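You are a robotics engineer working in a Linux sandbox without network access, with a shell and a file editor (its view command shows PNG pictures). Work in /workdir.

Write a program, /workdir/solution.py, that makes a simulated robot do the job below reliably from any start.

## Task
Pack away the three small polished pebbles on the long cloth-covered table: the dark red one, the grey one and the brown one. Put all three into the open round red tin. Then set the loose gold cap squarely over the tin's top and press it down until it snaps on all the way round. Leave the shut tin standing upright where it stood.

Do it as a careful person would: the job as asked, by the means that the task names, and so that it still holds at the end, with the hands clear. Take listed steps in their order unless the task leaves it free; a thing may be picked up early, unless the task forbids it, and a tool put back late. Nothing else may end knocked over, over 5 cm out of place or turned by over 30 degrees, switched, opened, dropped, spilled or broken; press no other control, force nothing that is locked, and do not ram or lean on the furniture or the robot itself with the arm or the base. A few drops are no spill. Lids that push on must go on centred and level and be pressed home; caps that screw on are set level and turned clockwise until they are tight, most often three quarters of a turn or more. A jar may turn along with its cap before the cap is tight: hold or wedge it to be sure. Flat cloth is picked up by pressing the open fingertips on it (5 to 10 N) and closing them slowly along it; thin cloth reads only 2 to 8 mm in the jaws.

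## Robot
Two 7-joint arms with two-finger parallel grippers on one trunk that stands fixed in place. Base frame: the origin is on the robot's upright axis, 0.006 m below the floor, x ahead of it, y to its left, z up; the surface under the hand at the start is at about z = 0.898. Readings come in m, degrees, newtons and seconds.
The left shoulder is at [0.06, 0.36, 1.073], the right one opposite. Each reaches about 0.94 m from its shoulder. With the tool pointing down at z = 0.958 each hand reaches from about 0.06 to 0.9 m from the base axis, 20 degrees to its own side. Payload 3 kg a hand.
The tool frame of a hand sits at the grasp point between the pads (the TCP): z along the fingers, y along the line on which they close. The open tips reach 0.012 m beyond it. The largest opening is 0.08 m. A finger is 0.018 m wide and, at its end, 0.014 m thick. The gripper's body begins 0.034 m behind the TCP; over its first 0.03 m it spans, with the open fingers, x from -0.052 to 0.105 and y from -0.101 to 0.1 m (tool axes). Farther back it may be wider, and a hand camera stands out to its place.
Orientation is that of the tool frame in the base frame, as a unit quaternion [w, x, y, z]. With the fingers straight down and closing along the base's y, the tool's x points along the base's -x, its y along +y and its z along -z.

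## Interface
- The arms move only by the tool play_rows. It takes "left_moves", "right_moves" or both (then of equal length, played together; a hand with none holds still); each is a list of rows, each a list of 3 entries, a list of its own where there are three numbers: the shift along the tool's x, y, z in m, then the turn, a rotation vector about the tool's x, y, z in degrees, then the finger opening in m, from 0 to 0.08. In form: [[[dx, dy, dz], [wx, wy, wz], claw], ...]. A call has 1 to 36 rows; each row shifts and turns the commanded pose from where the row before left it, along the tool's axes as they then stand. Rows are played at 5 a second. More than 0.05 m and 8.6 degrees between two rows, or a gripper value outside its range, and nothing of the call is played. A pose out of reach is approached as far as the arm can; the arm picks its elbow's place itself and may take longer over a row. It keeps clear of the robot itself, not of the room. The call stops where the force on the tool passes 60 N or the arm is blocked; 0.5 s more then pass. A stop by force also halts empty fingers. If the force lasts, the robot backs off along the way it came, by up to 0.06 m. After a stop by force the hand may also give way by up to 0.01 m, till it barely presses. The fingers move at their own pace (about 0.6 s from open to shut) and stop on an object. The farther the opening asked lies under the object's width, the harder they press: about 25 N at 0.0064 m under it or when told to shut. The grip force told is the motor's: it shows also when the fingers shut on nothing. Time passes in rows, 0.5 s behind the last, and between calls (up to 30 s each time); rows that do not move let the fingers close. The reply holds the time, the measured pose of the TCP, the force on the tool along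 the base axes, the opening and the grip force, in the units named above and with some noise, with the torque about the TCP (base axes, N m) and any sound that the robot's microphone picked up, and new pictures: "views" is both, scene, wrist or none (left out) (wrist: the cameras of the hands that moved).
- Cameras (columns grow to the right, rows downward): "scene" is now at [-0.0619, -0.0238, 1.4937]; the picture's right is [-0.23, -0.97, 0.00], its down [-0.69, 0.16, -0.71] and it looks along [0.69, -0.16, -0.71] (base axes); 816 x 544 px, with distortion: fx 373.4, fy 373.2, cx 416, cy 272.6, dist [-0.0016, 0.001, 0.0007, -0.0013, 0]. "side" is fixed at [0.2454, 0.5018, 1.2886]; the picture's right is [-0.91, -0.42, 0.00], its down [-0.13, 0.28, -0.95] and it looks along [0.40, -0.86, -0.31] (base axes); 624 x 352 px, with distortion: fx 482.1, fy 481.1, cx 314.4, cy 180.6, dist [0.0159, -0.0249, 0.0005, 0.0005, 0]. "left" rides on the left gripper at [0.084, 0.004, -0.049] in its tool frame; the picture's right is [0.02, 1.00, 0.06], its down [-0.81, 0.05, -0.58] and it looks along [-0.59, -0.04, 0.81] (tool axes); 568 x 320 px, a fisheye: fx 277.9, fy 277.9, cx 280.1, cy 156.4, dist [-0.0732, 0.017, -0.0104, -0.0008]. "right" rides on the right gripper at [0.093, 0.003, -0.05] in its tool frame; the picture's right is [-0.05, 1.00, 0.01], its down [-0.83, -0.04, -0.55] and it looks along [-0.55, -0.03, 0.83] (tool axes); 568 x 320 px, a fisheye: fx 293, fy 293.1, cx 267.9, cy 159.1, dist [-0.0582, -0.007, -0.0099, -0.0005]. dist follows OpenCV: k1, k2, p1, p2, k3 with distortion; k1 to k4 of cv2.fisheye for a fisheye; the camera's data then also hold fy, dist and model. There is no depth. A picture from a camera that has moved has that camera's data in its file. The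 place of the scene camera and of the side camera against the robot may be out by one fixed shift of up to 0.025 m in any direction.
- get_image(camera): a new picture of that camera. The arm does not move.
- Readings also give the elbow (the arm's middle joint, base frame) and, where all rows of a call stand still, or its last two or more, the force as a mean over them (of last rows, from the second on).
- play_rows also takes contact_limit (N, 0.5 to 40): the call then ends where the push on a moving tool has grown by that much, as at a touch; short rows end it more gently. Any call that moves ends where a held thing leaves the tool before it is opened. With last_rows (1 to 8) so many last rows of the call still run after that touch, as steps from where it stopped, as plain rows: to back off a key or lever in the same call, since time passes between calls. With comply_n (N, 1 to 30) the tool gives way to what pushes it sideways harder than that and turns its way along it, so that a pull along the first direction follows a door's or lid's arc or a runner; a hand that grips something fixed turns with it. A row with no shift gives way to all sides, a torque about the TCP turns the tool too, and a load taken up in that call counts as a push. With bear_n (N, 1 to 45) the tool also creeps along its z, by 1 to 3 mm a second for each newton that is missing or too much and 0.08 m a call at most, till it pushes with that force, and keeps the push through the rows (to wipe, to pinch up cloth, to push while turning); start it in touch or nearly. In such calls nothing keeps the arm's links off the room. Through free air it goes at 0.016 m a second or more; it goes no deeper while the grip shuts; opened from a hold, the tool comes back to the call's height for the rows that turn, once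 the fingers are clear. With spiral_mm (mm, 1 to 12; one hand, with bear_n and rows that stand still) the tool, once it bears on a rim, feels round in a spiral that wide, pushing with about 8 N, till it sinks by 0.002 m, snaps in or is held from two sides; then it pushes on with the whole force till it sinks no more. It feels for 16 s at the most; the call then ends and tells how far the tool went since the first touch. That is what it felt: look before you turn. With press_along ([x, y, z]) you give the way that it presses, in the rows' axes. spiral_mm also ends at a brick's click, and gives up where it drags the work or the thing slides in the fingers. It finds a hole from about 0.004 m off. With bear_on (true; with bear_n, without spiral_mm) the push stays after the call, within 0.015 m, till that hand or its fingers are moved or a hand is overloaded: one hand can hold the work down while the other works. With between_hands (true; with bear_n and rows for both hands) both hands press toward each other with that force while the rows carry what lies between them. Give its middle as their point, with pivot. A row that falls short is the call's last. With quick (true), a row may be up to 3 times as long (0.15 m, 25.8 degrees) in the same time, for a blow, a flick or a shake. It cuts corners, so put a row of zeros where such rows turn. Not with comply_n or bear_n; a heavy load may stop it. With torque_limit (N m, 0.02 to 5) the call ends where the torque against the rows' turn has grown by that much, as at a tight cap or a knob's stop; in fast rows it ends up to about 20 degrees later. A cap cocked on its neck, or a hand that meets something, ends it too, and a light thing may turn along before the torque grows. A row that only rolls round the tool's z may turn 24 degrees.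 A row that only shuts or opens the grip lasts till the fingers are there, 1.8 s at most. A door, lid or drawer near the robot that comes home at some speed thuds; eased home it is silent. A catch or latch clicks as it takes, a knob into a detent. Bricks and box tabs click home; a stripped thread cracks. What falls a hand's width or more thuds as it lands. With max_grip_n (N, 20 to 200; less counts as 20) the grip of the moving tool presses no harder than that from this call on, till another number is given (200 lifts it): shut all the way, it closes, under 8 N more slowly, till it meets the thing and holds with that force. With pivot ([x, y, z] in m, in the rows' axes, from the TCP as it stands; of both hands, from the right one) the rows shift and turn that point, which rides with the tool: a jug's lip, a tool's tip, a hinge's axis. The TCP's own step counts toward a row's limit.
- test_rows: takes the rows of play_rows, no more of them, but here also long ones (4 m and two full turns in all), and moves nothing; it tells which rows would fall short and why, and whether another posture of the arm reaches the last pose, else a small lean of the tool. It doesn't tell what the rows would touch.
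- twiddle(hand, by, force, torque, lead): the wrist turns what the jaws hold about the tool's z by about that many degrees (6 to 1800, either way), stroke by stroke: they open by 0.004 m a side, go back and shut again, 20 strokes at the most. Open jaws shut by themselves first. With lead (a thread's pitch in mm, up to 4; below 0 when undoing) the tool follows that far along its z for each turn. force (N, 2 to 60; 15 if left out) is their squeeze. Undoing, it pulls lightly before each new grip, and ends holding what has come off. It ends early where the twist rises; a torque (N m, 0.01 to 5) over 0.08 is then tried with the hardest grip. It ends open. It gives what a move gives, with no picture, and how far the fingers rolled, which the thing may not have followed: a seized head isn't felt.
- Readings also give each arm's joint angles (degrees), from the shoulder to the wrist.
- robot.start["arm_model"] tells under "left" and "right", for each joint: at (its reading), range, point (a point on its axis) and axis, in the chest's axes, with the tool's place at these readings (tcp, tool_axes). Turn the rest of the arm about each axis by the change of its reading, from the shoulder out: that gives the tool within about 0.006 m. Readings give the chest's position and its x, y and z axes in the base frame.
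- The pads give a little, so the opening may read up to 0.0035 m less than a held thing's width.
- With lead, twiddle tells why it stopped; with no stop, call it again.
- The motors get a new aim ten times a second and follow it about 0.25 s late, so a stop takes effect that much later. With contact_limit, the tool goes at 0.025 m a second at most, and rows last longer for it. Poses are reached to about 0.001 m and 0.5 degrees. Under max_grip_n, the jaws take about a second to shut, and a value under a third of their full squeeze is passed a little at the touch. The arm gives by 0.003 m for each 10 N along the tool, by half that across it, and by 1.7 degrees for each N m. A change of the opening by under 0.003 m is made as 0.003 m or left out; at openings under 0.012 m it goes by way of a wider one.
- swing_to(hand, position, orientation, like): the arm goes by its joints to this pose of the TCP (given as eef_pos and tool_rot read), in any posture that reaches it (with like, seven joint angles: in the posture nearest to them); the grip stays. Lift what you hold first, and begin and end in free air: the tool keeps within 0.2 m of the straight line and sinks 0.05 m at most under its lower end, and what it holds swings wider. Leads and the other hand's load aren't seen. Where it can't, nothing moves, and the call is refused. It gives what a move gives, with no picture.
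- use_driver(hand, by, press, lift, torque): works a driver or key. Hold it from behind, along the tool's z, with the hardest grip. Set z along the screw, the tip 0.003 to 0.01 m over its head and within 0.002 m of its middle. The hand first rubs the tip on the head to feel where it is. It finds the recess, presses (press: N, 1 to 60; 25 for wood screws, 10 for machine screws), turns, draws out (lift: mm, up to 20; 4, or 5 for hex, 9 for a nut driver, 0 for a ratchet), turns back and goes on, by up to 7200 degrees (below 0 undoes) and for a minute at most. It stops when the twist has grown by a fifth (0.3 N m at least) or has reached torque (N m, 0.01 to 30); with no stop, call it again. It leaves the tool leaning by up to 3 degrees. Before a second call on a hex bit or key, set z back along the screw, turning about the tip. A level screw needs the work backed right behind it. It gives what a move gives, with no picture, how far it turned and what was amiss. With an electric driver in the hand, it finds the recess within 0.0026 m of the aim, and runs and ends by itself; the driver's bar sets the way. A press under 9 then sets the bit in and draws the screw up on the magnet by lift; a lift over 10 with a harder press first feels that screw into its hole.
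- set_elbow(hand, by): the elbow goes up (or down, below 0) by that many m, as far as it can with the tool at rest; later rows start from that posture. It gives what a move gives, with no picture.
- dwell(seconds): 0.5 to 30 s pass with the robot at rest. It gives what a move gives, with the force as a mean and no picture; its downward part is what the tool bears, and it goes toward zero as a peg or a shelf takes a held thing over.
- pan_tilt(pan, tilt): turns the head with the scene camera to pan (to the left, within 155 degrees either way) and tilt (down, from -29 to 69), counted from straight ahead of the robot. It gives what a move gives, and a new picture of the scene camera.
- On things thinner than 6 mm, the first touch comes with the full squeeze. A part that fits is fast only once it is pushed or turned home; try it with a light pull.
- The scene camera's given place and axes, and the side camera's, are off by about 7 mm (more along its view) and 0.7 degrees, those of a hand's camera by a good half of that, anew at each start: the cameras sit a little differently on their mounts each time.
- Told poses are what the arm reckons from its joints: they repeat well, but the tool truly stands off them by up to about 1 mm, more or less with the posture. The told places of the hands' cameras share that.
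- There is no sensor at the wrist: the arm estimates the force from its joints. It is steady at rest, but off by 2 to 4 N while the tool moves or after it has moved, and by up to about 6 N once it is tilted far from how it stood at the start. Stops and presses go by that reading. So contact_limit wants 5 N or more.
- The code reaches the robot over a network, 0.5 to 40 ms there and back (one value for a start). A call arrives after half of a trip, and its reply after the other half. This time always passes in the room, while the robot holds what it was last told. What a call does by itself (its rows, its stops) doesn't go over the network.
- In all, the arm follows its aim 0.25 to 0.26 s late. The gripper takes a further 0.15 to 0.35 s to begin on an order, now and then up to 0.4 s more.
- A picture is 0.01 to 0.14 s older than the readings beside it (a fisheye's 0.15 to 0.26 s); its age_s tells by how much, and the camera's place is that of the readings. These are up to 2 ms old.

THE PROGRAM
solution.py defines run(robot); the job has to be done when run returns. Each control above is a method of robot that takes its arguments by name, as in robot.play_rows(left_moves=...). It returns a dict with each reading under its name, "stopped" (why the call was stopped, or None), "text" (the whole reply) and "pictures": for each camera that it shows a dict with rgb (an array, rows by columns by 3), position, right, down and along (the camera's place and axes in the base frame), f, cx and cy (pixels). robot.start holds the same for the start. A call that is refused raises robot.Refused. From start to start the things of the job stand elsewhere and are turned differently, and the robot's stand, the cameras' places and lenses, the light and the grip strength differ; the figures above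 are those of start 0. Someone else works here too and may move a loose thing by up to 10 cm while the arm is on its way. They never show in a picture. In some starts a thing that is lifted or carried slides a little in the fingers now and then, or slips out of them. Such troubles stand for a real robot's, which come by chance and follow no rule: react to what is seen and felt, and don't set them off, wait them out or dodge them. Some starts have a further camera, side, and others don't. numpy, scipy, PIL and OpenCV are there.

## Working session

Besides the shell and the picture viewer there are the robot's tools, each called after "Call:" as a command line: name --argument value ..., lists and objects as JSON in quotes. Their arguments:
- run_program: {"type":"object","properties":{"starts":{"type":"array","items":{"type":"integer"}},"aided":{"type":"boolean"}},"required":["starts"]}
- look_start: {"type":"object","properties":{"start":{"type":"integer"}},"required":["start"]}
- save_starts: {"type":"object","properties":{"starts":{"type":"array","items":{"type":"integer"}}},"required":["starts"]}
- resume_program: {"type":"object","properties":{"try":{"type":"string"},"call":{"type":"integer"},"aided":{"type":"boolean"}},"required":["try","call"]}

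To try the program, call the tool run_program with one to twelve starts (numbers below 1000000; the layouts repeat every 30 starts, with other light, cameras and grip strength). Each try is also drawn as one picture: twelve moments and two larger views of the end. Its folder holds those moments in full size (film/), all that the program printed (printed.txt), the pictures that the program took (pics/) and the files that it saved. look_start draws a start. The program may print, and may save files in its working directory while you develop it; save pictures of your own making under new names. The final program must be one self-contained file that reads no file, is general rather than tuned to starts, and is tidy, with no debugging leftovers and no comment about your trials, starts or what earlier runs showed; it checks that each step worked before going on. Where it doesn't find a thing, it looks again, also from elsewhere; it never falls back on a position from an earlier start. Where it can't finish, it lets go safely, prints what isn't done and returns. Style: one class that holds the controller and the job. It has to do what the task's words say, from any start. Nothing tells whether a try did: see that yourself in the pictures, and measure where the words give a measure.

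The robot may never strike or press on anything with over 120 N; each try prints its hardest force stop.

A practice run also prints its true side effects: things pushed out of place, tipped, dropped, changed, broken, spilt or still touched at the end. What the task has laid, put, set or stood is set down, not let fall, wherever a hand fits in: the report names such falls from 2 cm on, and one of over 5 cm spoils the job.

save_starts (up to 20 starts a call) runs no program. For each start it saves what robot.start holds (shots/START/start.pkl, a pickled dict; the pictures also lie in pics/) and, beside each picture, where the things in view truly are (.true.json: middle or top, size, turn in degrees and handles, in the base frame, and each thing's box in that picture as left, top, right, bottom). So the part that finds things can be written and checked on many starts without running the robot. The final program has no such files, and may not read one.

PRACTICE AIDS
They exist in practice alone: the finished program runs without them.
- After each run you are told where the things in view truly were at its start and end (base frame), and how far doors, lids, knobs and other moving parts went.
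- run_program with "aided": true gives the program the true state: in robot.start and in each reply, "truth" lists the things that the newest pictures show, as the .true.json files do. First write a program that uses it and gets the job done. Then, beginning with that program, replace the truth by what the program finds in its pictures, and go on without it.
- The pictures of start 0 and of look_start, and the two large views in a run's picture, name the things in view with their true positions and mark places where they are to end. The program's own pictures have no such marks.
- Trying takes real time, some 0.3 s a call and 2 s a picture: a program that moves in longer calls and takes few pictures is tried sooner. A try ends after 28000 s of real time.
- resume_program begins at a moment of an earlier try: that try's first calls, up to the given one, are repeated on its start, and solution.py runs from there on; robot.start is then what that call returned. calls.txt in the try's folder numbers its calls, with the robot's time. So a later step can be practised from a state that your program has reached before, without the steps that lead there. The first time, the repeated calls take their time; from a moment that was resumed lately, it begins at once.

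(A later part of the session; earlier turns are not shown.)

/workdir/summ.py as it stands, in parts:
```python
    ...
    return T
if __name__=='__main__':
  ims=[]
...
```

View /tmp/m0.png

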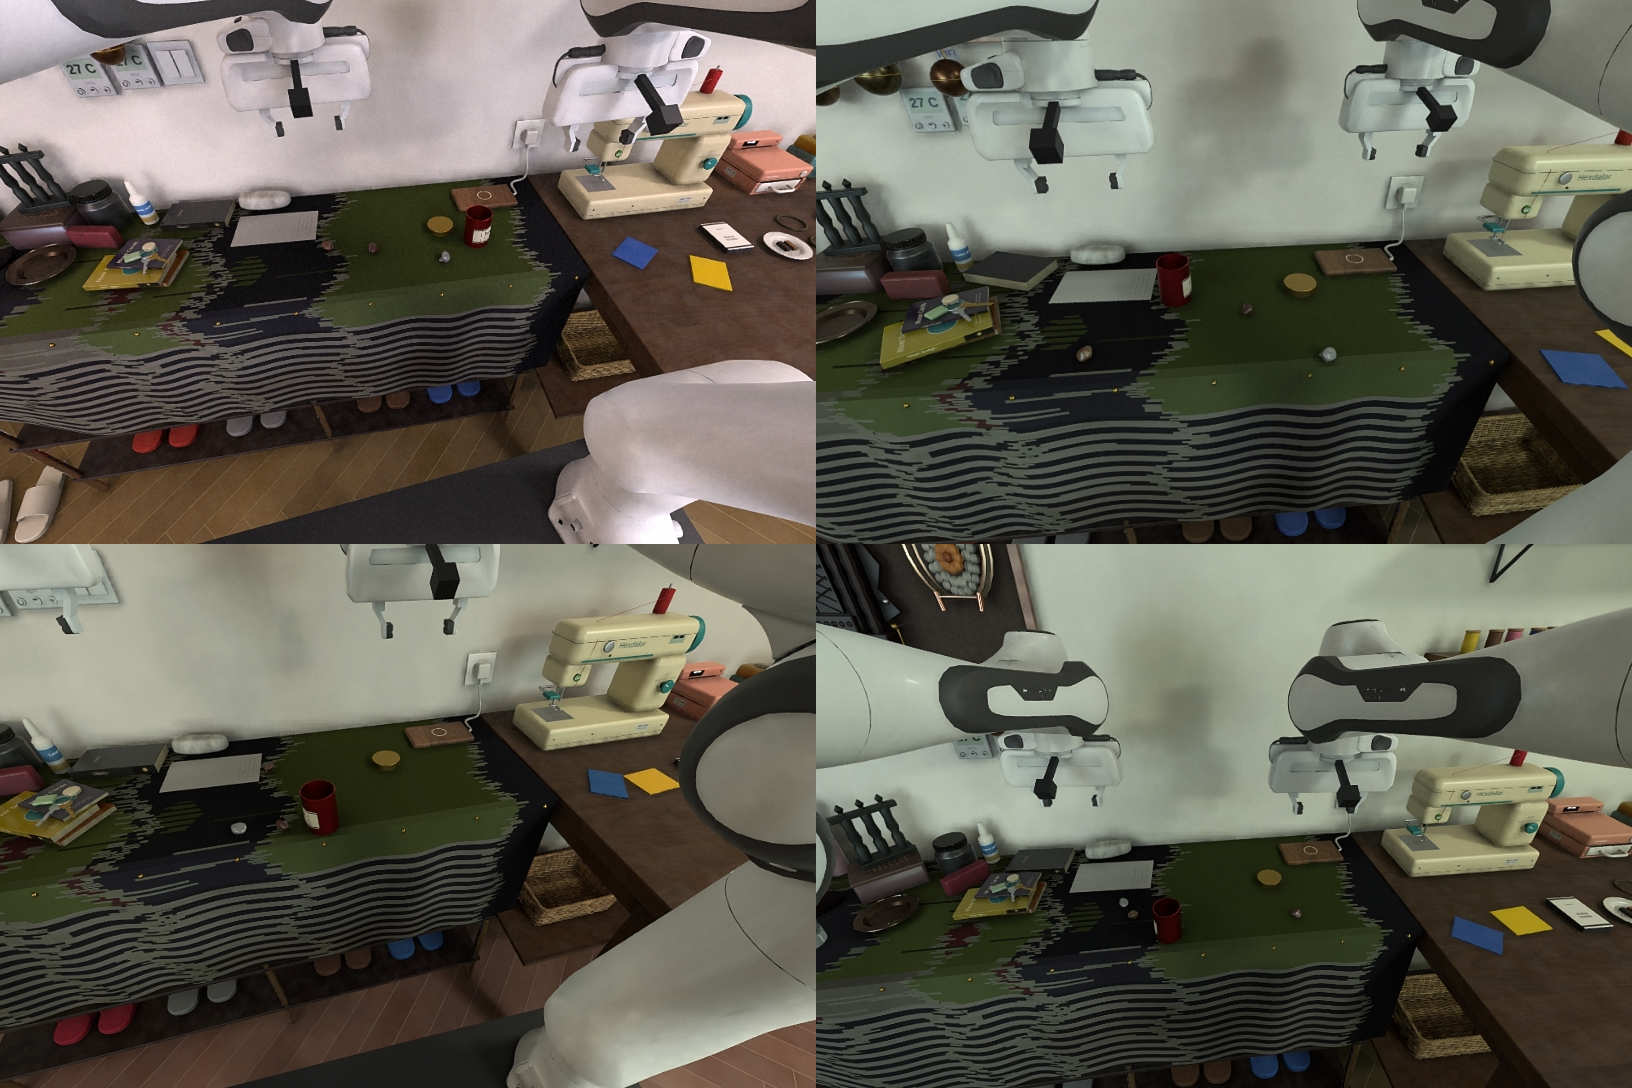

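View /tmp/m1.png

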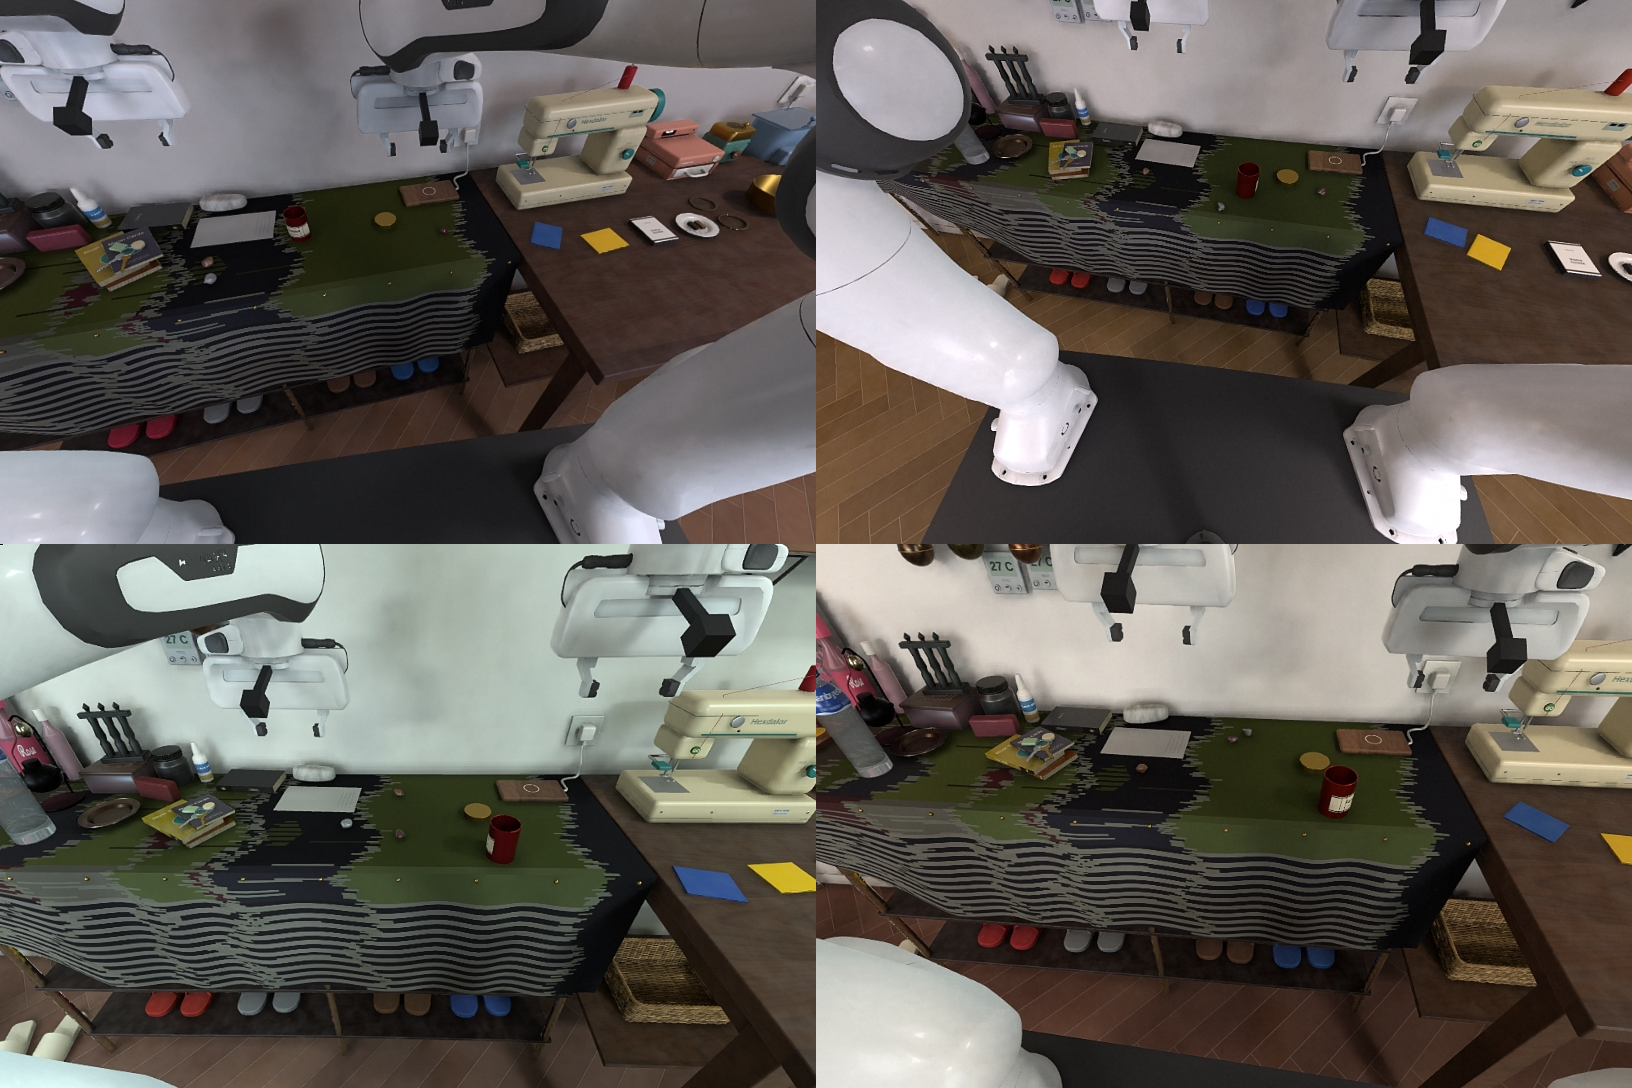

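View /tmp/m3.png

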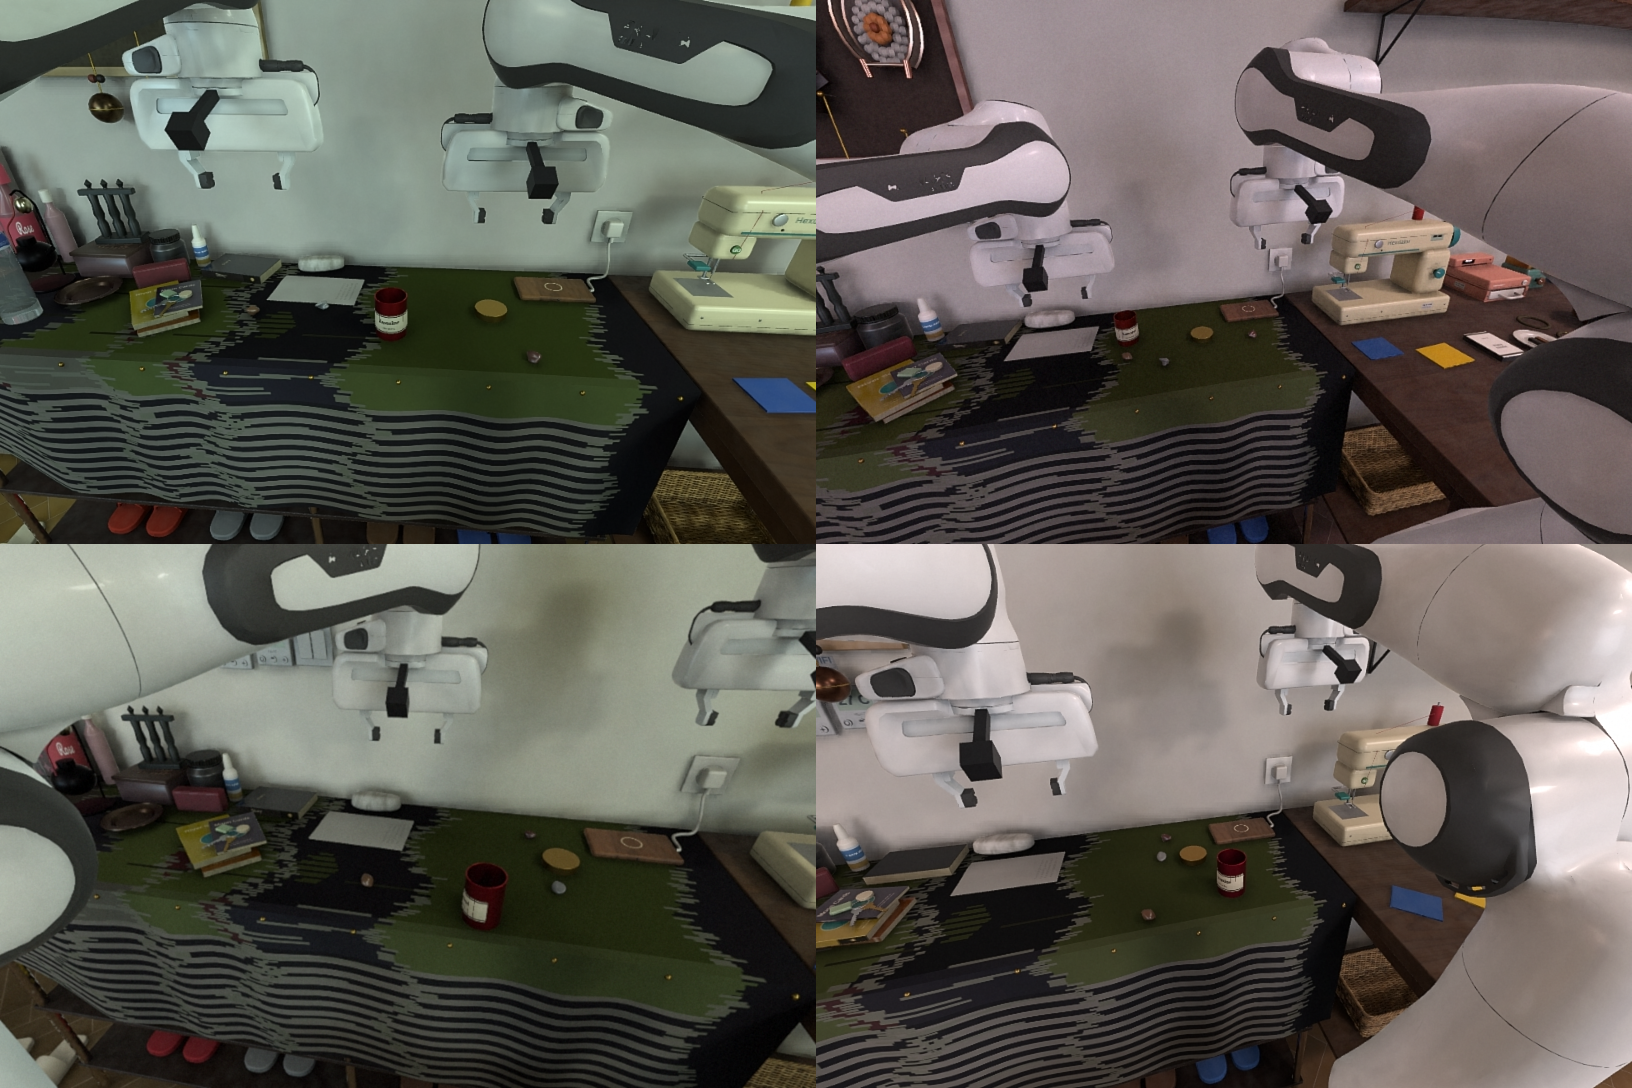

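```bash
mkdir -p /workdir/dev; cd /workdir; cat > dev/base.py <<'E'
import numpy as np, pickle, cv2
from scipy.spatial.transform import Rotation as Rot
def down(yaw):
    return Rot.from_euler('z',yaw,degrees=True).as_matrix()@np.diag([-1.,1,-1])
class Base:
    def __init__(s,robot):
        s.robot=robot; s.now=robot.start; s.claw={'left':0.08,'right':0.08}; s.log=[]; s.T={}
        s.note('start',robot.start)
    def note(s,name,r):
        tr=r.get('truth')
        if tr:
            for t in (tr['things'] if isinstance(tr,dict) else tr): s.T[t['name']]=t
        s.log.append((name,r))
    def call(s,name,quiet=False,**k):
        r=getattr(s.robot,name)(**k); s.note(name,r)
        if 'left_eef_pos' in r: s.now=r
        return r
    def pose(s,h):
        q=s.now[h+'_tool_rot']
        return np.array(s.now[h+'_eef_pos']),Rot.from_quat([q[1],q[2],q[3],q[0]]).as_matrix()
    def show(s,h,tag=''):
        r=s.now
        print(tag,'t',r['t'],r[h+'_eef_pos'],r[h+'_tool_rot'],'F',r[h+'_contact_force'],'M',r[h+'_moment'],'w',r[h+'_grip_width'],r[h+'_grasp_force'],'stop',r['stopped'],{k:v for k,v in r.items() if not k.startswith(('left','right','chest','head')) and k not in('t','text','pictures','truth','stopped')})
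    def go(s,h,p,R=None,claw=None,step=0.04,tag='',**k):
        p0,R0=s.pose(h); p=np.array(p,float)
        if R is None: R=R0
        if claw is not None: s.claw[h]=claw
        w=Rot.from_matrix(R0.T@R).as_rotvec()
        n=int(max(1,np.ceil(np.linalg.norm(p-p0)/step),np.ceil(np.degrees(np.linalg.norm(w))/8)))
        rows=[];Rc=R0
        for i in range(n):
            rows.append([(Rc.T@(p-p0)/n).tolist(),np.degrees(w/n).tolist(),s.claw[h]])
            Rc=Rc@Rot.from_rotvec(w/n).as_matrix()
        for i in range(0,n,36):
            r=s.call('play_rows',**{h+'_moves':rows[i:i+36]},**k)
            if r['stopped']: break
        s.show(h,tag+' go %s'%np.round(p,4))
        return r
    def grip(s,h,w,n=1,**k):
        s.claw[h]=w
        r=s.call('play_rows',**{h+'_moves':[[[0,0,0],[0,0,0],w]]*n},**k); s.show(h,'grip %g'%w); return r
    def pic(s,c):
        r=s.call('get_image',camera=c); return r
    def save(s):
        pickle.dump(s.log,open('log.pkl','wb'))
E
cat > dev/e1.py <<'E'
def run(robot):
    b=Base(robot); T=b.T
    print(type(robot.start['truth']))
    try:
        h='right'
        tin=np.array(T['tea tin']['centre']); z0,top=T['tea tin']['foot_top_z']
        lid=np.array(T['lid']['centre'])
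        b.go('left',[0.45,0.3,z0+0.3]); r=b.pic('left'); print(r['text']); print(r.keys())
        for yaw in (0,60,-60):
            b.go(h,[tin[0],tin[1],top+0.06],down(yaw)); b.pic(h)
        b.go(h,[lid[0],lid[1],top+0.03],down(0)); b.pic(h)
        t=T['quartz pebble']; p=np.array(t['centre']); yaw=(t['yaw']+90)%180-90
        b.go(h,[p[0],p[1],z0+0.12],down(yaw)); b.pic(h)
        t=T['garnet pebble']; p=np.array(t['centre']); yaw=(t['yaw']+90)%180-90
        b.go(h,[p[0],p[1],z0+0.12],down(yaw)); b.pic(h)
        b.go(h,[p[0],p[1],z0+0.05],down(yaw),claw=0.05); b.pic(h)
        r=b.go(h,[p[0],p[1],z0],down(yaw),contact_limit=6,step=0.004); print(r['text']); b.pic(h); b.pic('side')
        q,R=b.pose(h)
        b.go(h,q+[0,0,0.004]); b.grip(h,0,max_grip_n=25); b.pic(h)
        b.go(h,[p[0],p[1],top+0.05]); b.pic(h)
        b.go(h,[tin[0],tin[1],top+0.03],down(0)); b.pic(h)
        r=b.go(h,[tin[0],tin[1],top-0.04],down(0),contact_limit=6,step=0.004); print(r['text']); b.pic(h); b.pic('side'); b.pic('scene')
        q,R=b.pose(h)
        b.go(h,q+[0,0,0.006]); r=b.grip(h,b.now[h+'_grip_width']+0.005,n=3); print(r['text'])
        b.go(h,[tin[0],tin[1],top+0.05]); b.pic(h)
        b.go(h,[lid[0],lid[1],top+0.05],down(-40),claw=0.08)
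        b.go(h,[lid[0]+0.1,lid[1]+0.2,top+0.05],down(-25),claw=0.03); b.pic('side')
        b.go(h,[0.36,0.2,1.17],down(-65),claw=0.03) if 0 else None
        b.go('left',[0.33,0.30,1.2],down(-65),claw=0.03); b.pic('side')
        b.go('left',[0.33,0.30,1.2],down(25),claw=0.03); b.pic('side')
    finally:
        b.save()
E
cat dev/base.py dev/e1.py > solution.py
```

```text
(no output)
```

Call:
run_program --starts '[0]' --aided true

```text
start 0: the program ran to its end; ended at 39 s after 41 calls; force stops 0; side effects: none; picture: runs/002_start0/film.png
truly, at the start (base frame, m): garnet pebble middle [0.621, -0.072, 0.907], turned -171.0 degrees; tea tin middle [0.601, -0.315, 0.938], turned -38.0 degrees; quartz pebble middle [0.551, -0.223, 0.906], turned -46.0 degrees; jasper pebble middle [0.657, 0.031, 0.906], turned 35.0 degrees; sewing machine start button middle [0.635, -0.659, 1.059], slid to -0.0 (shut 0.0, open 0.003); sewing machine presser foot lever middle [0.66, -0.628, 1.015], slid to 0.0 (shut 0.0, open 0.014); stiff felt patch middle [0.467, -0.653, 0.899], turned 31.0 degrees; sewing machine needle bar middle [0.667, -0.664, 1.016], slid to 0.0 (shut 0.0, open 0.019); letter middle [0.769, 0.151, 0.898], its own corners [[0.699, 0.059, 0.898], [0.816, 0.045, 0.898], [0.839, 0.243, 0.898], [0.721, 0.257, 0.898]], 100% lying open; lid middle [0.663, -0.244, 0.905], turned -9.0 degrees; wall switch craft lamp rocker middle [0.911, 0.25, 1.24], turned to 5.0 degrees (shut -5.0, open 5.0); wall switch living lamp rocker middle [0.913, 0.28, 1.24], turned to 5.0 degrees (shut -5.0, open 5.0)
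truly, at the end (base frame, m): garnet pebble middle [0.591, -0.32, 0.911], turned 157.0 degrees; tea tin middle [0.601, -0.314, 0.938], turned -38.0 degrees; quartz pebble middle [0.551, -0.223, 0.906], turned -46.0 degrees; jasper pebble middle [0.657, 0.031, 0.906], turned 35.0 degrees; letter middle [0.769, 0.151, 0.898], its own corners [[0.699, 0.059, 0.898], [0.816, 0.045, 0.898], [0.839, 0.243, 0.898], [0.721, 0.257, 0.898]], 100% lying open; lid middle [0.663, -0.244, 0.905], turned -9.0 degrees; wrapped bundle middle [0.876, 0.179, 0.915], turned -10.0 degrees; charging pad middle [0.757, -0.395, 0.904], turned -5.0 degrees; wall switch craft lamp rocker middle [0.911, 0.25, 1.24], turned to 5.0 degrees (shut -5.0, open 5.0); wall switch living lamp rocker middle [0.913, 0.28, 1.24], turned to 5.0 degrees (shut -5.0, open 5.0); diary middle [0.859, 0.344, 0.908], turned -8.0 degrees; floor heating thermostat plus button middle [0.913, 0.327, 1.21], slid to -0.0 (shut 0.0, open 0.003)
truly, parts that move: sewing machine start button slides from 0 (shut) to 3 (open) mm: -0 at the start, -0 to -0 on the way, -0 at the end; sewing machine presser foot lever slides from 0 (shut) to 14 (open) mm: 0 at the start, 0 to 0 on the way, 0 at the end; sewing machine needle bar slides from 0 (shut) to 19 (open) mm: 0 at the start, 0 to 0 on the way, 0 at the end; wall switch craft lamp rocker turns from -5 (shut) to 5 (open) degrees: 5 at the start, 5 to 5 on the way, 5 at the end; wall switch living lamp rocker turns from -5 (shut) to 5 (open) degrees: 5 at the start, 5 to 5 on the way, 5 at the end; copper round bell turns from -14 (shut) to 14 (open) degrees: -0 at the start, -0 to -0 on the way, -0 at the end; floor heating thermostat plus button slides from 0 (shut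) to 3 (open) mm: -0 at the start, -0 to -0 on the way, -0 at the end
[-1.3, -1.1, -1.2]
right_moment: [0.09, -0.29, 0.09]
right_grip_width: 0.0173
right_grasp_force: 25.3
right_joint angles: [0.4, 4.9, 4.4, 125.2, -0.6, 50.0, 4.9]
right_elbow: [0.169, -0.353, 1.3811]
right joints allow a turn about the tool's z of: [110.0, -210.0]
chest position: [0.0002, -0.0, 1.0731]
chest axes: [[1.0, 0.0, -0.0001], [0.0, 1.0, 0.0001], [0.0001, -0.0001, 1.0]]
head pan, tilt: [-13.2, 45.0]
stopped in row 6 (right hand): the force on the tool changed by as much as was asked; the commanded pose now lies on the row's line, as far along as the tool got
 go [ 0.602  -0.3152  0.9952] t 28.4 [0.6016, -0.315, 0.9955] [-0.001, -0.003, 1.0, 0.0] F [0.7, -0.8, -1.9] M [0.14, 0.11, 0.0] w 0.0173 24.3 stop None {}
grip 0.0223 t 29.9 [0.6017, -0.315, 0.9953] [-0.001, 0.002, 1.0, 0.0] F [1.1, -0.5, -2.2] M [0.21, 0.07, -0.03] w 0.0224 0.0 stop None {}
t: 29.9
left_eef_pos: [0.4501, 0.3005, 1.1975]
left_tool_rot: [0.0, 0.0, 1.0, 0.0]
left_contact_force: [-0.5, -0.4, -0.5]
left_mean force: [-0.5, -0.35, -0.67]
left_moment: [-0.08, 0.16, 0.02]
left_grip_width: 0.08
left_grasp_force: 0.0
left_joint angles: [21.6, -30.5, -10.1, 129.6, -5.2, 80.5, 13.6]
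left_elbow: [-0.0191, 0.4071, 1.387]
right_eef_pos: [0.6017, -0.315, 0.9953]
right_tool_rot: [-0.001, 0.002, 1.0, 0.0]
right_contact_force: [1.1, -0.5, -2.2]
right_mean force: [1.03, -0.51, -2.22]
right_moment: [0.21, 0.07, -0.03]
right_grip_width: 0.0224
right_grasp_force: 0.0
right_joint angles: [0.4, 4.4, 4.4, 124.9, -0.5, 50.8, 5.3]
right_elbow: [0.1658, -0.353, 1.3821]
right joints allow a turn about the tool's z of: [110.0, -210.0]
chest position: [0.0001, 0.0001, 1.0731]
chest axes: [[1.0, 0.0, 0.0], [0.0, 1.0, 0.0], [0.0, 0.0, 1.0]]
head pan, tilt: [-13.2, 45.0]
 go [ 0.601 -0.315  1.028] t 30.7 [0.6007, -0.3147, 1.0282] [-0.001, 0.002, 1.0, 0.0] F [1.3, 1.0, -0.3] M [-0.11, 0.08, 0.02] w 0.0224 0.0 stop None {}
 go [ 0.663 -0.244  1.028] t 32.2 [0.663, -0.2446, 1.0285] [0.0, 0.342, 0.94, 0.0] F [-0.2, 1.7, -0.8] M [-0.12, -0.12, -0.03] w 0.08 0.0 stop None {}
 go [ 0.763 -0.044  1.028] t 33.9 [0.7617, -0.0435, 1.0286] [-0.001, 0.214, 0.977, 0.0] F [-0.5, -1.1, -1.5] M [0.08, -0.12, 0.01] w 0.0298 0.2 stop None {}
 go [0.33 0.3  1.2 ] t 36.3 [0.3298, 0.3013, 1.199] [0.001, 0.54, 0.841, 0.002] F [1.7, 0.5, -0.3] M [0.06, 0.17, -0.05] w 0.0304 0.1 stop None {}
 go [0.33 0.3  1.2 ] t 39.2 [0.3307, 0.2999, 1.2002] [0.0, -0.22, 0.976, -0.003] F [0.5, 0.3, 0.2] M [0.05, 0.13, 0.01] w 0.0304 0.0 stop None {}
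```

```bash
cd /workdir/runs/002_start0; ls . pics film; grep -v -E '^(left_|right_|chest|head)' printed.txt | cut -c1-400 | head -50
```

```text
.:
calls.txt
film
film.png
log.pkl
pics
printed.txt
solution.py

film:
00_0s.png
01_6s.png
02_6s.png
03_12s.png
04_20s.png
05_26s.png
06_26s.png
07_28s.png
08_34s.png
09_39s.png
10_39s.png
11_39s.png

pics:
000_left.json
000_left.png
000_right.json
000_right.png
000_scene.json
000_scene.png
000_side.json
000_side.png
002_left.json
002_left.png
004_right.json
004_right.png
007_right.json
007_right.png
009_right.json
009_right.png
012_right.json
012_right.png
014_right.json
014_right.png
016_right.json
016_right.png
018_right.json
018_right.png
021_right.json
021_right.png
022_side.json
022_side.png
025_right.json
025_right.png
027_right.json
027_right.png
030_right.json
030_right.png
032_right.json
032_right.png
033_side.json
033_side.png
034_scene.json
034_scene.png
038_right.json
038_right.png
042_side.json
042_side.png
044_side.json
044_side.png
047_side.json
047_side.png
<class 'list'>
 go [0.45  0.3   1.197] t 2.3 [0.4499, 0.3009, 1.1978] [0.0, 0.001, 1.0, -0.001] F [-0.4, -0.5, -0.1] M [0.01, 0.02, -0.02] w 0.08 0.1 stop None {}
taken
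dict_keys(['stopped', 'text', 'taken', 'truth', 'pictures'])
 go [ 0.601 -0.315  1.038] t 4.2 [0.6013, -0.3145, 1.038] [-0.001, 0.002, 1.0, -0.001] F [-0.6, 0.4, 0.8] M [0.0, -0.07, -0.02] w 0.08 0.0 stop None {}
 go [ 0.601 -0.315  1.038] t 6.4 [0.6006, -0.3154, 1.0375] [0.002, -0.504, 0.864, 0.002] F [0.4, 0.9, -1.2] M [0.0, 0.18, 0.12] w 0.08 0.1 stop None {}
 go [ 0.601 -0.315  1.038] t 10.3 [0.6008, -0.3154, 1.0382] [0.001, 0.502, 0.865, 0.0] F [-0.7, 0.1, 0.9] M [-0.04, -0.14, 0.09] w 0.08 0.0 stop None {}
 go [ 0.663 -0.244  1.008] t 12.5 [0.6625, -0.2438, 1.0076] [-0.002, -0.001, 1.0, 0.001] F [-1.1, 0.5, -0.7] M [-0.02, -0.17, 0.11] w 0.08 0.0 stop None {}
 go [ 0.551 -0.223  1.017] t 14.3 [0.551, -0.223, 1.0165] [0.002, 0.393, 0.92, -0.001] F [1.6, -0.5, -0.3] M [0.07, 0.21, 0.11] w 0.08 0.0 stop None {}
 go [ 0.621 -0.072  1.017] t 16.4 [0.6214, -0.0713, 1.0176] [-0.001, -0.08, 0.997, 0.002] F [-0.7, -0.2, -0.1] M [-0.03, -0.2, 0.01] w 0.08 0.1 stop None {}
 go [ 0.621 -0.072  0.947] t 17.3 [0.6206, -0.0725, 0.947] [0.002, -0.08, 0.997, 0.0] F [0.7, -0.1, 0.9] M [0.09, 0.02, 0.01] w 0.0499 0.0 stop None {}
 go [ 0.621 -0.072  0.897] t 20.2 [0.6205, -0.073, 0.9096] [0.001, -0.08, 0.997, 0.0] F [1.2, -0.4, -0.1] M [0.14, 0.02, 0.18] w 0.0499 0.1 stop stopped in row 12 (right hand): the force on the tool changed by as much as was asked; the commanded pose now lies on the row's line, as far along as the tool got {'stopped in row 12 (right hand)': "the force on the tool changed by as much as was asked; t
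t: 20.2
right joints allow a turn about the tool's z of: [130.0, -260.0]
stopped in row 12 (right hand): the force on the tool changed by as much as was asked; the commanded pose now lies on the row's line, as far along as the tool got
 go [ 0.6205 -0.073   0.9136] t 20.9 [0.6206, -0.0732, 0.9136] [0.001, -0.08, 0.997, 0.0] F [1.6, -1.4, -3.0] M [0.19, 0.12, 0.04] w 0.0499 0.0 stop None {}
grip 0 t 22.8 [0.6208, -0.0729, 0.9135] [-0.001, -0.077, 0.997, -0.003] F [1.4, -1.0, -2.2] M [0.09, 0.14, 0.07] w 0.0224 25.2 stop None {}
 go [ 0.621 -0.072  1.028] t 23.9 [0.6207, -0.0715, 1.029] [-0.001, -0.076, 0.997, -0.003] F [-0.4, 0.2, -1.6] M [0.0, -0.01, -0.03] w 0.0224 25.4 stop None {}
 go [ 0.601 -0.315  1.008] t 25.8 [0.6014, -0.3162, 1.0067] [-0.001, -0.003, 1.0, 0.001] F [-0.4, -0.1, -0.4] M [0.09, -0.01, 0.05] w 0.0173 24.9 stop None {}
 go [ 0.601 -0.315  0.938] t 27.6 [0.602, -0.3152, 0.9892] [-0.001, -0.003, 1.0, -0.001] F [-1.3, -1.1, -1.2] M [0.09, -0.29, 0.09] w 0.0173 25.3 stop stopped in row 6 (right hand): the force on the tool changed by as much as was asked; the commanded pose now lies on the row's line, as far along as the tool got {'stopped in row 6 (right hand)': "the force on the tool changed by as much as was aske
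t: 27.6
right joints allow a turn about the tool's z of: [110.0, -210.0]
stopped in row 6 (right hand): the force on the tool changed by as much as was asked; the commanded pose now lies on the row's line, as far along as the tool got
 go [ 0.602  -0.3152  0.9952] t 28.4 [0.6016, -0.315, 0.9955] [-0.001, -0.003, 1.0, 0.0] F [0.7, -0.8, -1.9] M [0.14, 0.11, 0.0] w 0.0173 24.3 stop None {}
grip 0.0223 t 29.9 [0.6017, -0.315, 0.9953] [-0.001, 0.002, 1.0, 0.0] F [1.1, -0.5, -2.2] M [0.21, 0.07, -0.03] w 0.0224 0.0 stop None {}
t: 29.9
right joints allow a turn about the tool's z of: [110.0, -210.0]
 go [ 0.601 -0.315  1.028] t 30.7 [0.6007, -0.3147, 1.0282] [-0.001, 0.002, 1.0, 0.0] F [1.3, 1.0, -0.3] M [-0.11, 0.08, 0.02] w 0.0224 0.0 stop None {}
 go [ 0.663 -0.244  1.028] t 32.2 [0.663, -0.2446, 1.0285] [0.0, 0.342, 0.94, 0.0] F [-0.2, 1.7, -0.8] M [-0.12, -0.12, -0.03] w 0.08 0.0 stop None {}
 go [ 0.763 -0.044  1.028] t 33.9 [0.7617, -0.0435, 1.0286] [-0.001, 0.214, 0.977, 0.0] F [-0.5, -1.1, -1.5] M [0.08, -0.12, 0.01] w 0.0298 0.2 stop None {}
 go [0.33 0.3  1.2 ] t 36.3 [0.3298, 0.3013, 1.199] [0.001, 0.54, 0.841, 0.002] F [1.7, 0.5, -0.3] M [0.06, 0.17, -0.05] w 0.0304 0.1 stop None {}
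 go [0.33 0.3  1.2 ] t 39.2 [0.3307, 0.2999, 1.2002] [0.0, -0.22, 0.976, -0.003] F [0.5, 0.3, 0.2] M [0.05, 0.13, 0.01] w 0.0304 0.0 stop None {}
```

```bash
cd /workdir; cat > dev/mont.py <<'E'
import sys,cv2,numpy as np
def mont(ims,cols,out,labels=None):
    H=max(i.shape[0] for i in ims);W=max(i.shape[1] for i in ims)
    rows=(len(ims)+cols-1)//cols
    M=np.zeros((rows*H,cols*W,3),np.uint8)
    for k,i in enumerate(ims):
        if i.ndim==2: i=np.dstack([i]*3)
        y,x=k//cols*H,k%cols*W
        M[y:y+i.shape[0],x:x+i.shape[1]]=i
        if labels: cv2.putText(M,str(labels[k]),(x+2,y+12),0,0.42,(0,255,255),1)
    cv2.imwrite(out,M)
if __name__=='__main__':
    cols=int(sys.argv[1]); fs=sys.argv[2:]
    mont([cv2.imread(f) for f in fs],cols,'/tmp/m.png',[f.split('/')[-1][:-4] for f in fs])
E
cd runs/002_start0/pics; python3 /workdir/dev/mont.py 3 002_left.png 004_right.png 007_right.png 012_right.png 014_right.png 016_right.png 021_right.png 025_right.png 027_right.png 030_right.png 032_right.png 038_right.png
```

```text
(no output)
```

View /tmp/m.png

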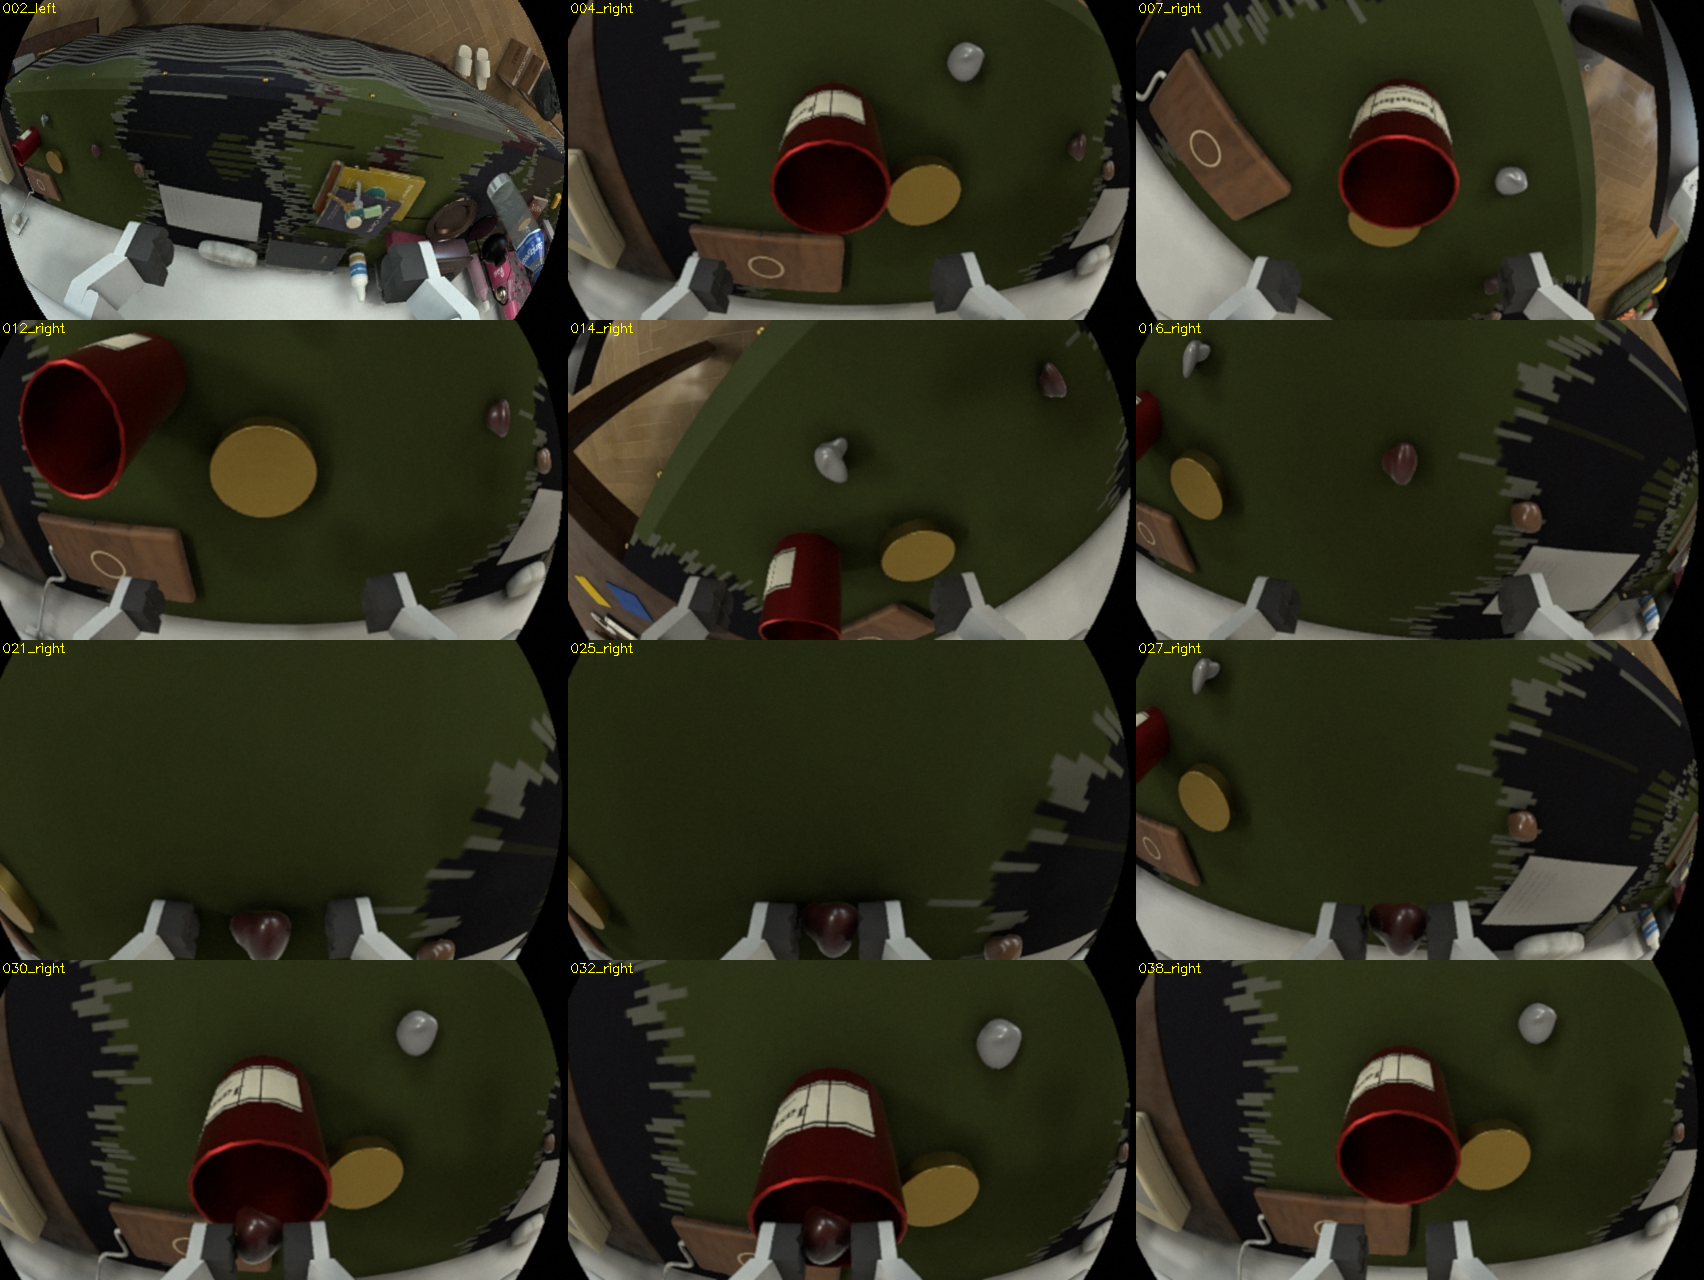

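```bash
cd /workdir/runs/002_start0/pics; python3 - <<'E'
import cv2,sys
sys.path.insert(0,'/workdir/dev')
from mont import mont
a=cv2.imread('033_side.png')[120:250,280:400]; a=cv2.resize(a,None,fx=4,fy=4,interpolation=cv2.INTER_CUBIC)
b=cv2.imread('034_scene.png')[150:260,430:540]; b=cv2.resize(b,None,fx=5,fy=5,interpolation=cv2.INTER_CUBIC)
mont([a,b,cv2.imread('044_side.png'),cv2.imread('047_side.png')],2,'/tmp/m.png')
E
```

```text
(no output)
```

View /tmp/m.png

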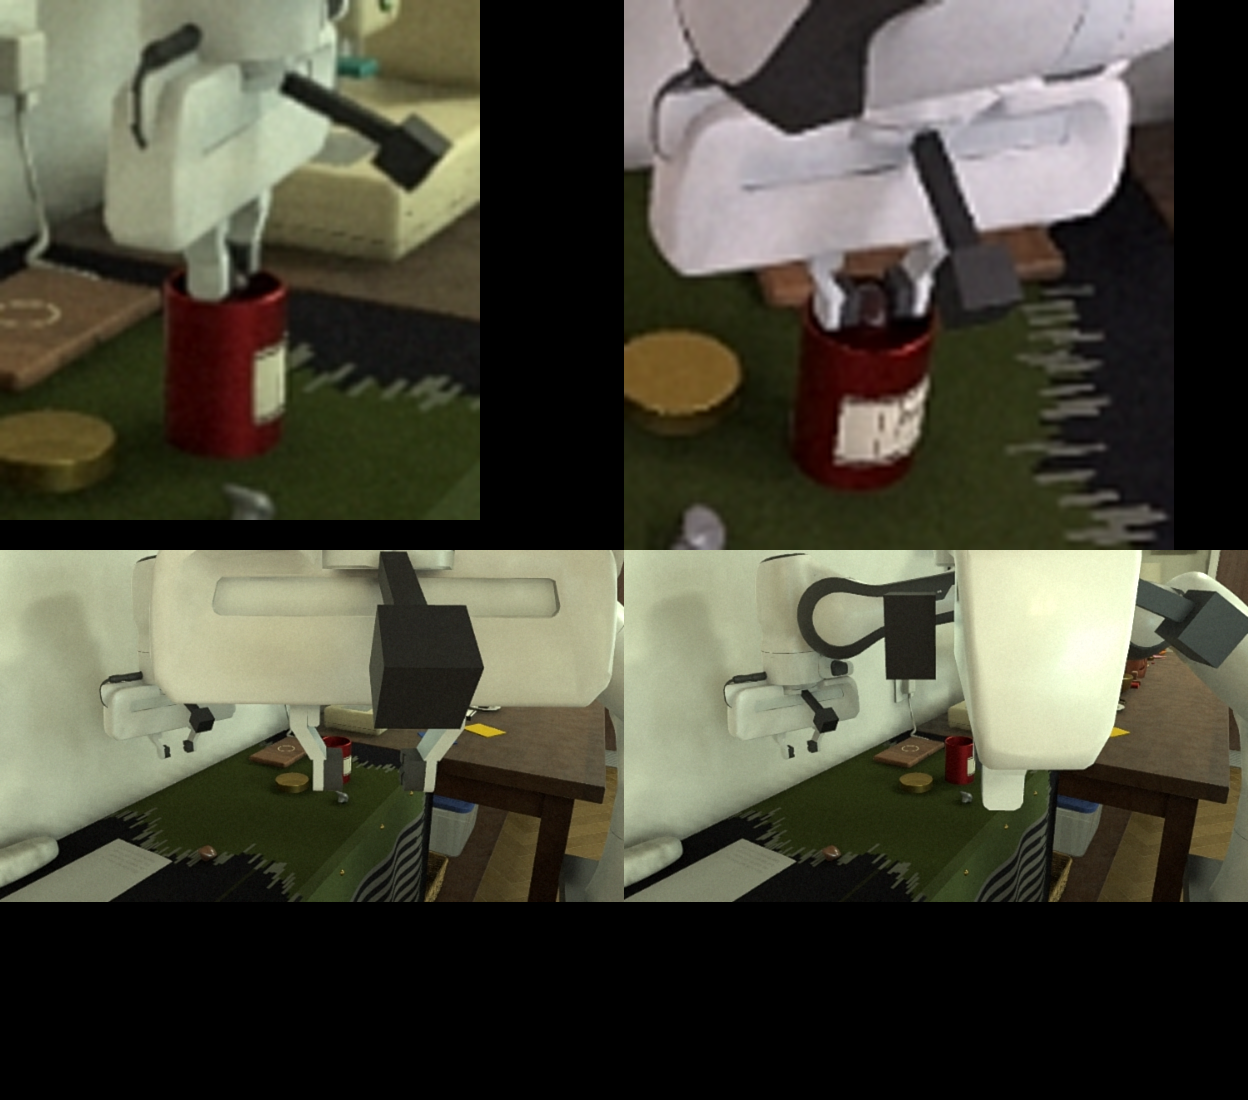

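```bash
cd /workdir; python3 - <<'E'
s=open('dev/base.py').read()
s=s.replace("'stop',r['stopped'],{k:v for k,v in r.items() if not k.startswith(('left','right','chest','head'))","'stop',(r['stopped'] or '')[:70],{k:v for k,v in r.items() if not k.startswith(('left','right','chest','head','stopped'))")
s=s.replace("r[h+'_tool_rot'],'F'","'F'")
open('dev/base.py','w').write(s)
E
cat > dev/e2.py <<'E'
def run(robot):
    b=Base(robot); T=b.T
    def tt(*n):
        for k in n: print('   TRUTH',k,T[k]['centre'],T[k]['yaw'],T[k]['tilt'],T[k]['foot_top_z'])
    try:
        h='right'
        tin=np.array(T['tea tin']['centre']); z0,top=T['tea tin']['foot_top_z']
        lid=np.array(T['lid']['centre']); lh=T['lid']['size'][2]
        tt('tea tin','lid')
        b.go('left',[0.40,0.45,z0+0.33])
        b.go(h,[tin[0],tin[1],top+0.03],down(0),claw=0)
        for w in (0,0.014,0.02,0.026,0.032):
            b.grip(h,w)
            b.go(h,[tin[0],tin[1],top-0.04],down(0),contact_limit=6,step=0.003)
            print('   depth of tip',w,top-(b.pose(h)[0][2]-0.012))
            b.go(h,[tin[0],tin[1],top+0.03],down(0))
        t=T['garnet pebble']; p=np.array(t['centre']); yaw=(t['yaw']+90)%180-90
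        b.go(h,[p[0],p[1],top+0.03],down(yaw),claw=0.05)
        b.go(h,[p[0],p[1],z0+0.015],down(yaw)); b.grip(h,0,max_grip_n=20)
        b.go(h,[p[0],p[1],top+0.03])
        b.go(h,[tin[0],tin[1],top+0.03],down(0))
        b.go(h,[tin[0],tin[1],top+0.015],down(0))
        b.grip(h,0.035,n=3)
        b.go(h,[tin[0]+0.085,tin[1],top+0.05],down(0)); b.pic(h); tt('garnet pebble','tea tin')
        b.go(h,[lid[0],lid[1],top+0.03],down(0),claw=0.08)
        b.go(h,[lid[0],lid[1],z0+0.04],down(0)); b.pic(h)
        b.go(h,[lid[0],lid[1],z0+0.015],down(0),contact_limit=6,step=0.003); b.pic(h)
        b.grip(h,0,max_grip_n=20); b.pic(h); tt('lid')
        b.go(h,[lid[0],lid[1],top+0.04],down(0)); b.pic(h); tt('lid')
        tin=np.array(T['tea tin']['centre'])
        b.go(h,[tin[0],tin[1],top+0.04],down(0)); b.pic(h); tt('lid','tea tin')
        b.go(h,[tin[0],tin[1],top-0.02],down(0),contact_limit=6,step=0.002); b.pic(h); tt('lid','tea tin')
        for f in (8,15,25,35,45):
            b.grip(h,0,n=8,bear_n=f); b.pic(h); tt('lid','tea tin')
        b.grip(h,0.08); 
        b.go(h,[tin[0],tin[1],top+0.05],down(0)); b.pic(h); tt('lid','tea tin')
        b.grip(h,0)
        b.go(h,[tin[0],tin[1],top-0.02],down(0),contact_limit=6,step=0.002)
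        for f in (15,30,45):
            b.grip(h,0,n=8,bear_n=f)
        b.go(h,[tin[0],tin[1],top+0.05],down(0)); b.pic(h); tt('lid','tea tin')
    finally:
        b.save()
E
cat dev/base.py dev/e2.py > solution.py
```

```text
(no output)
```

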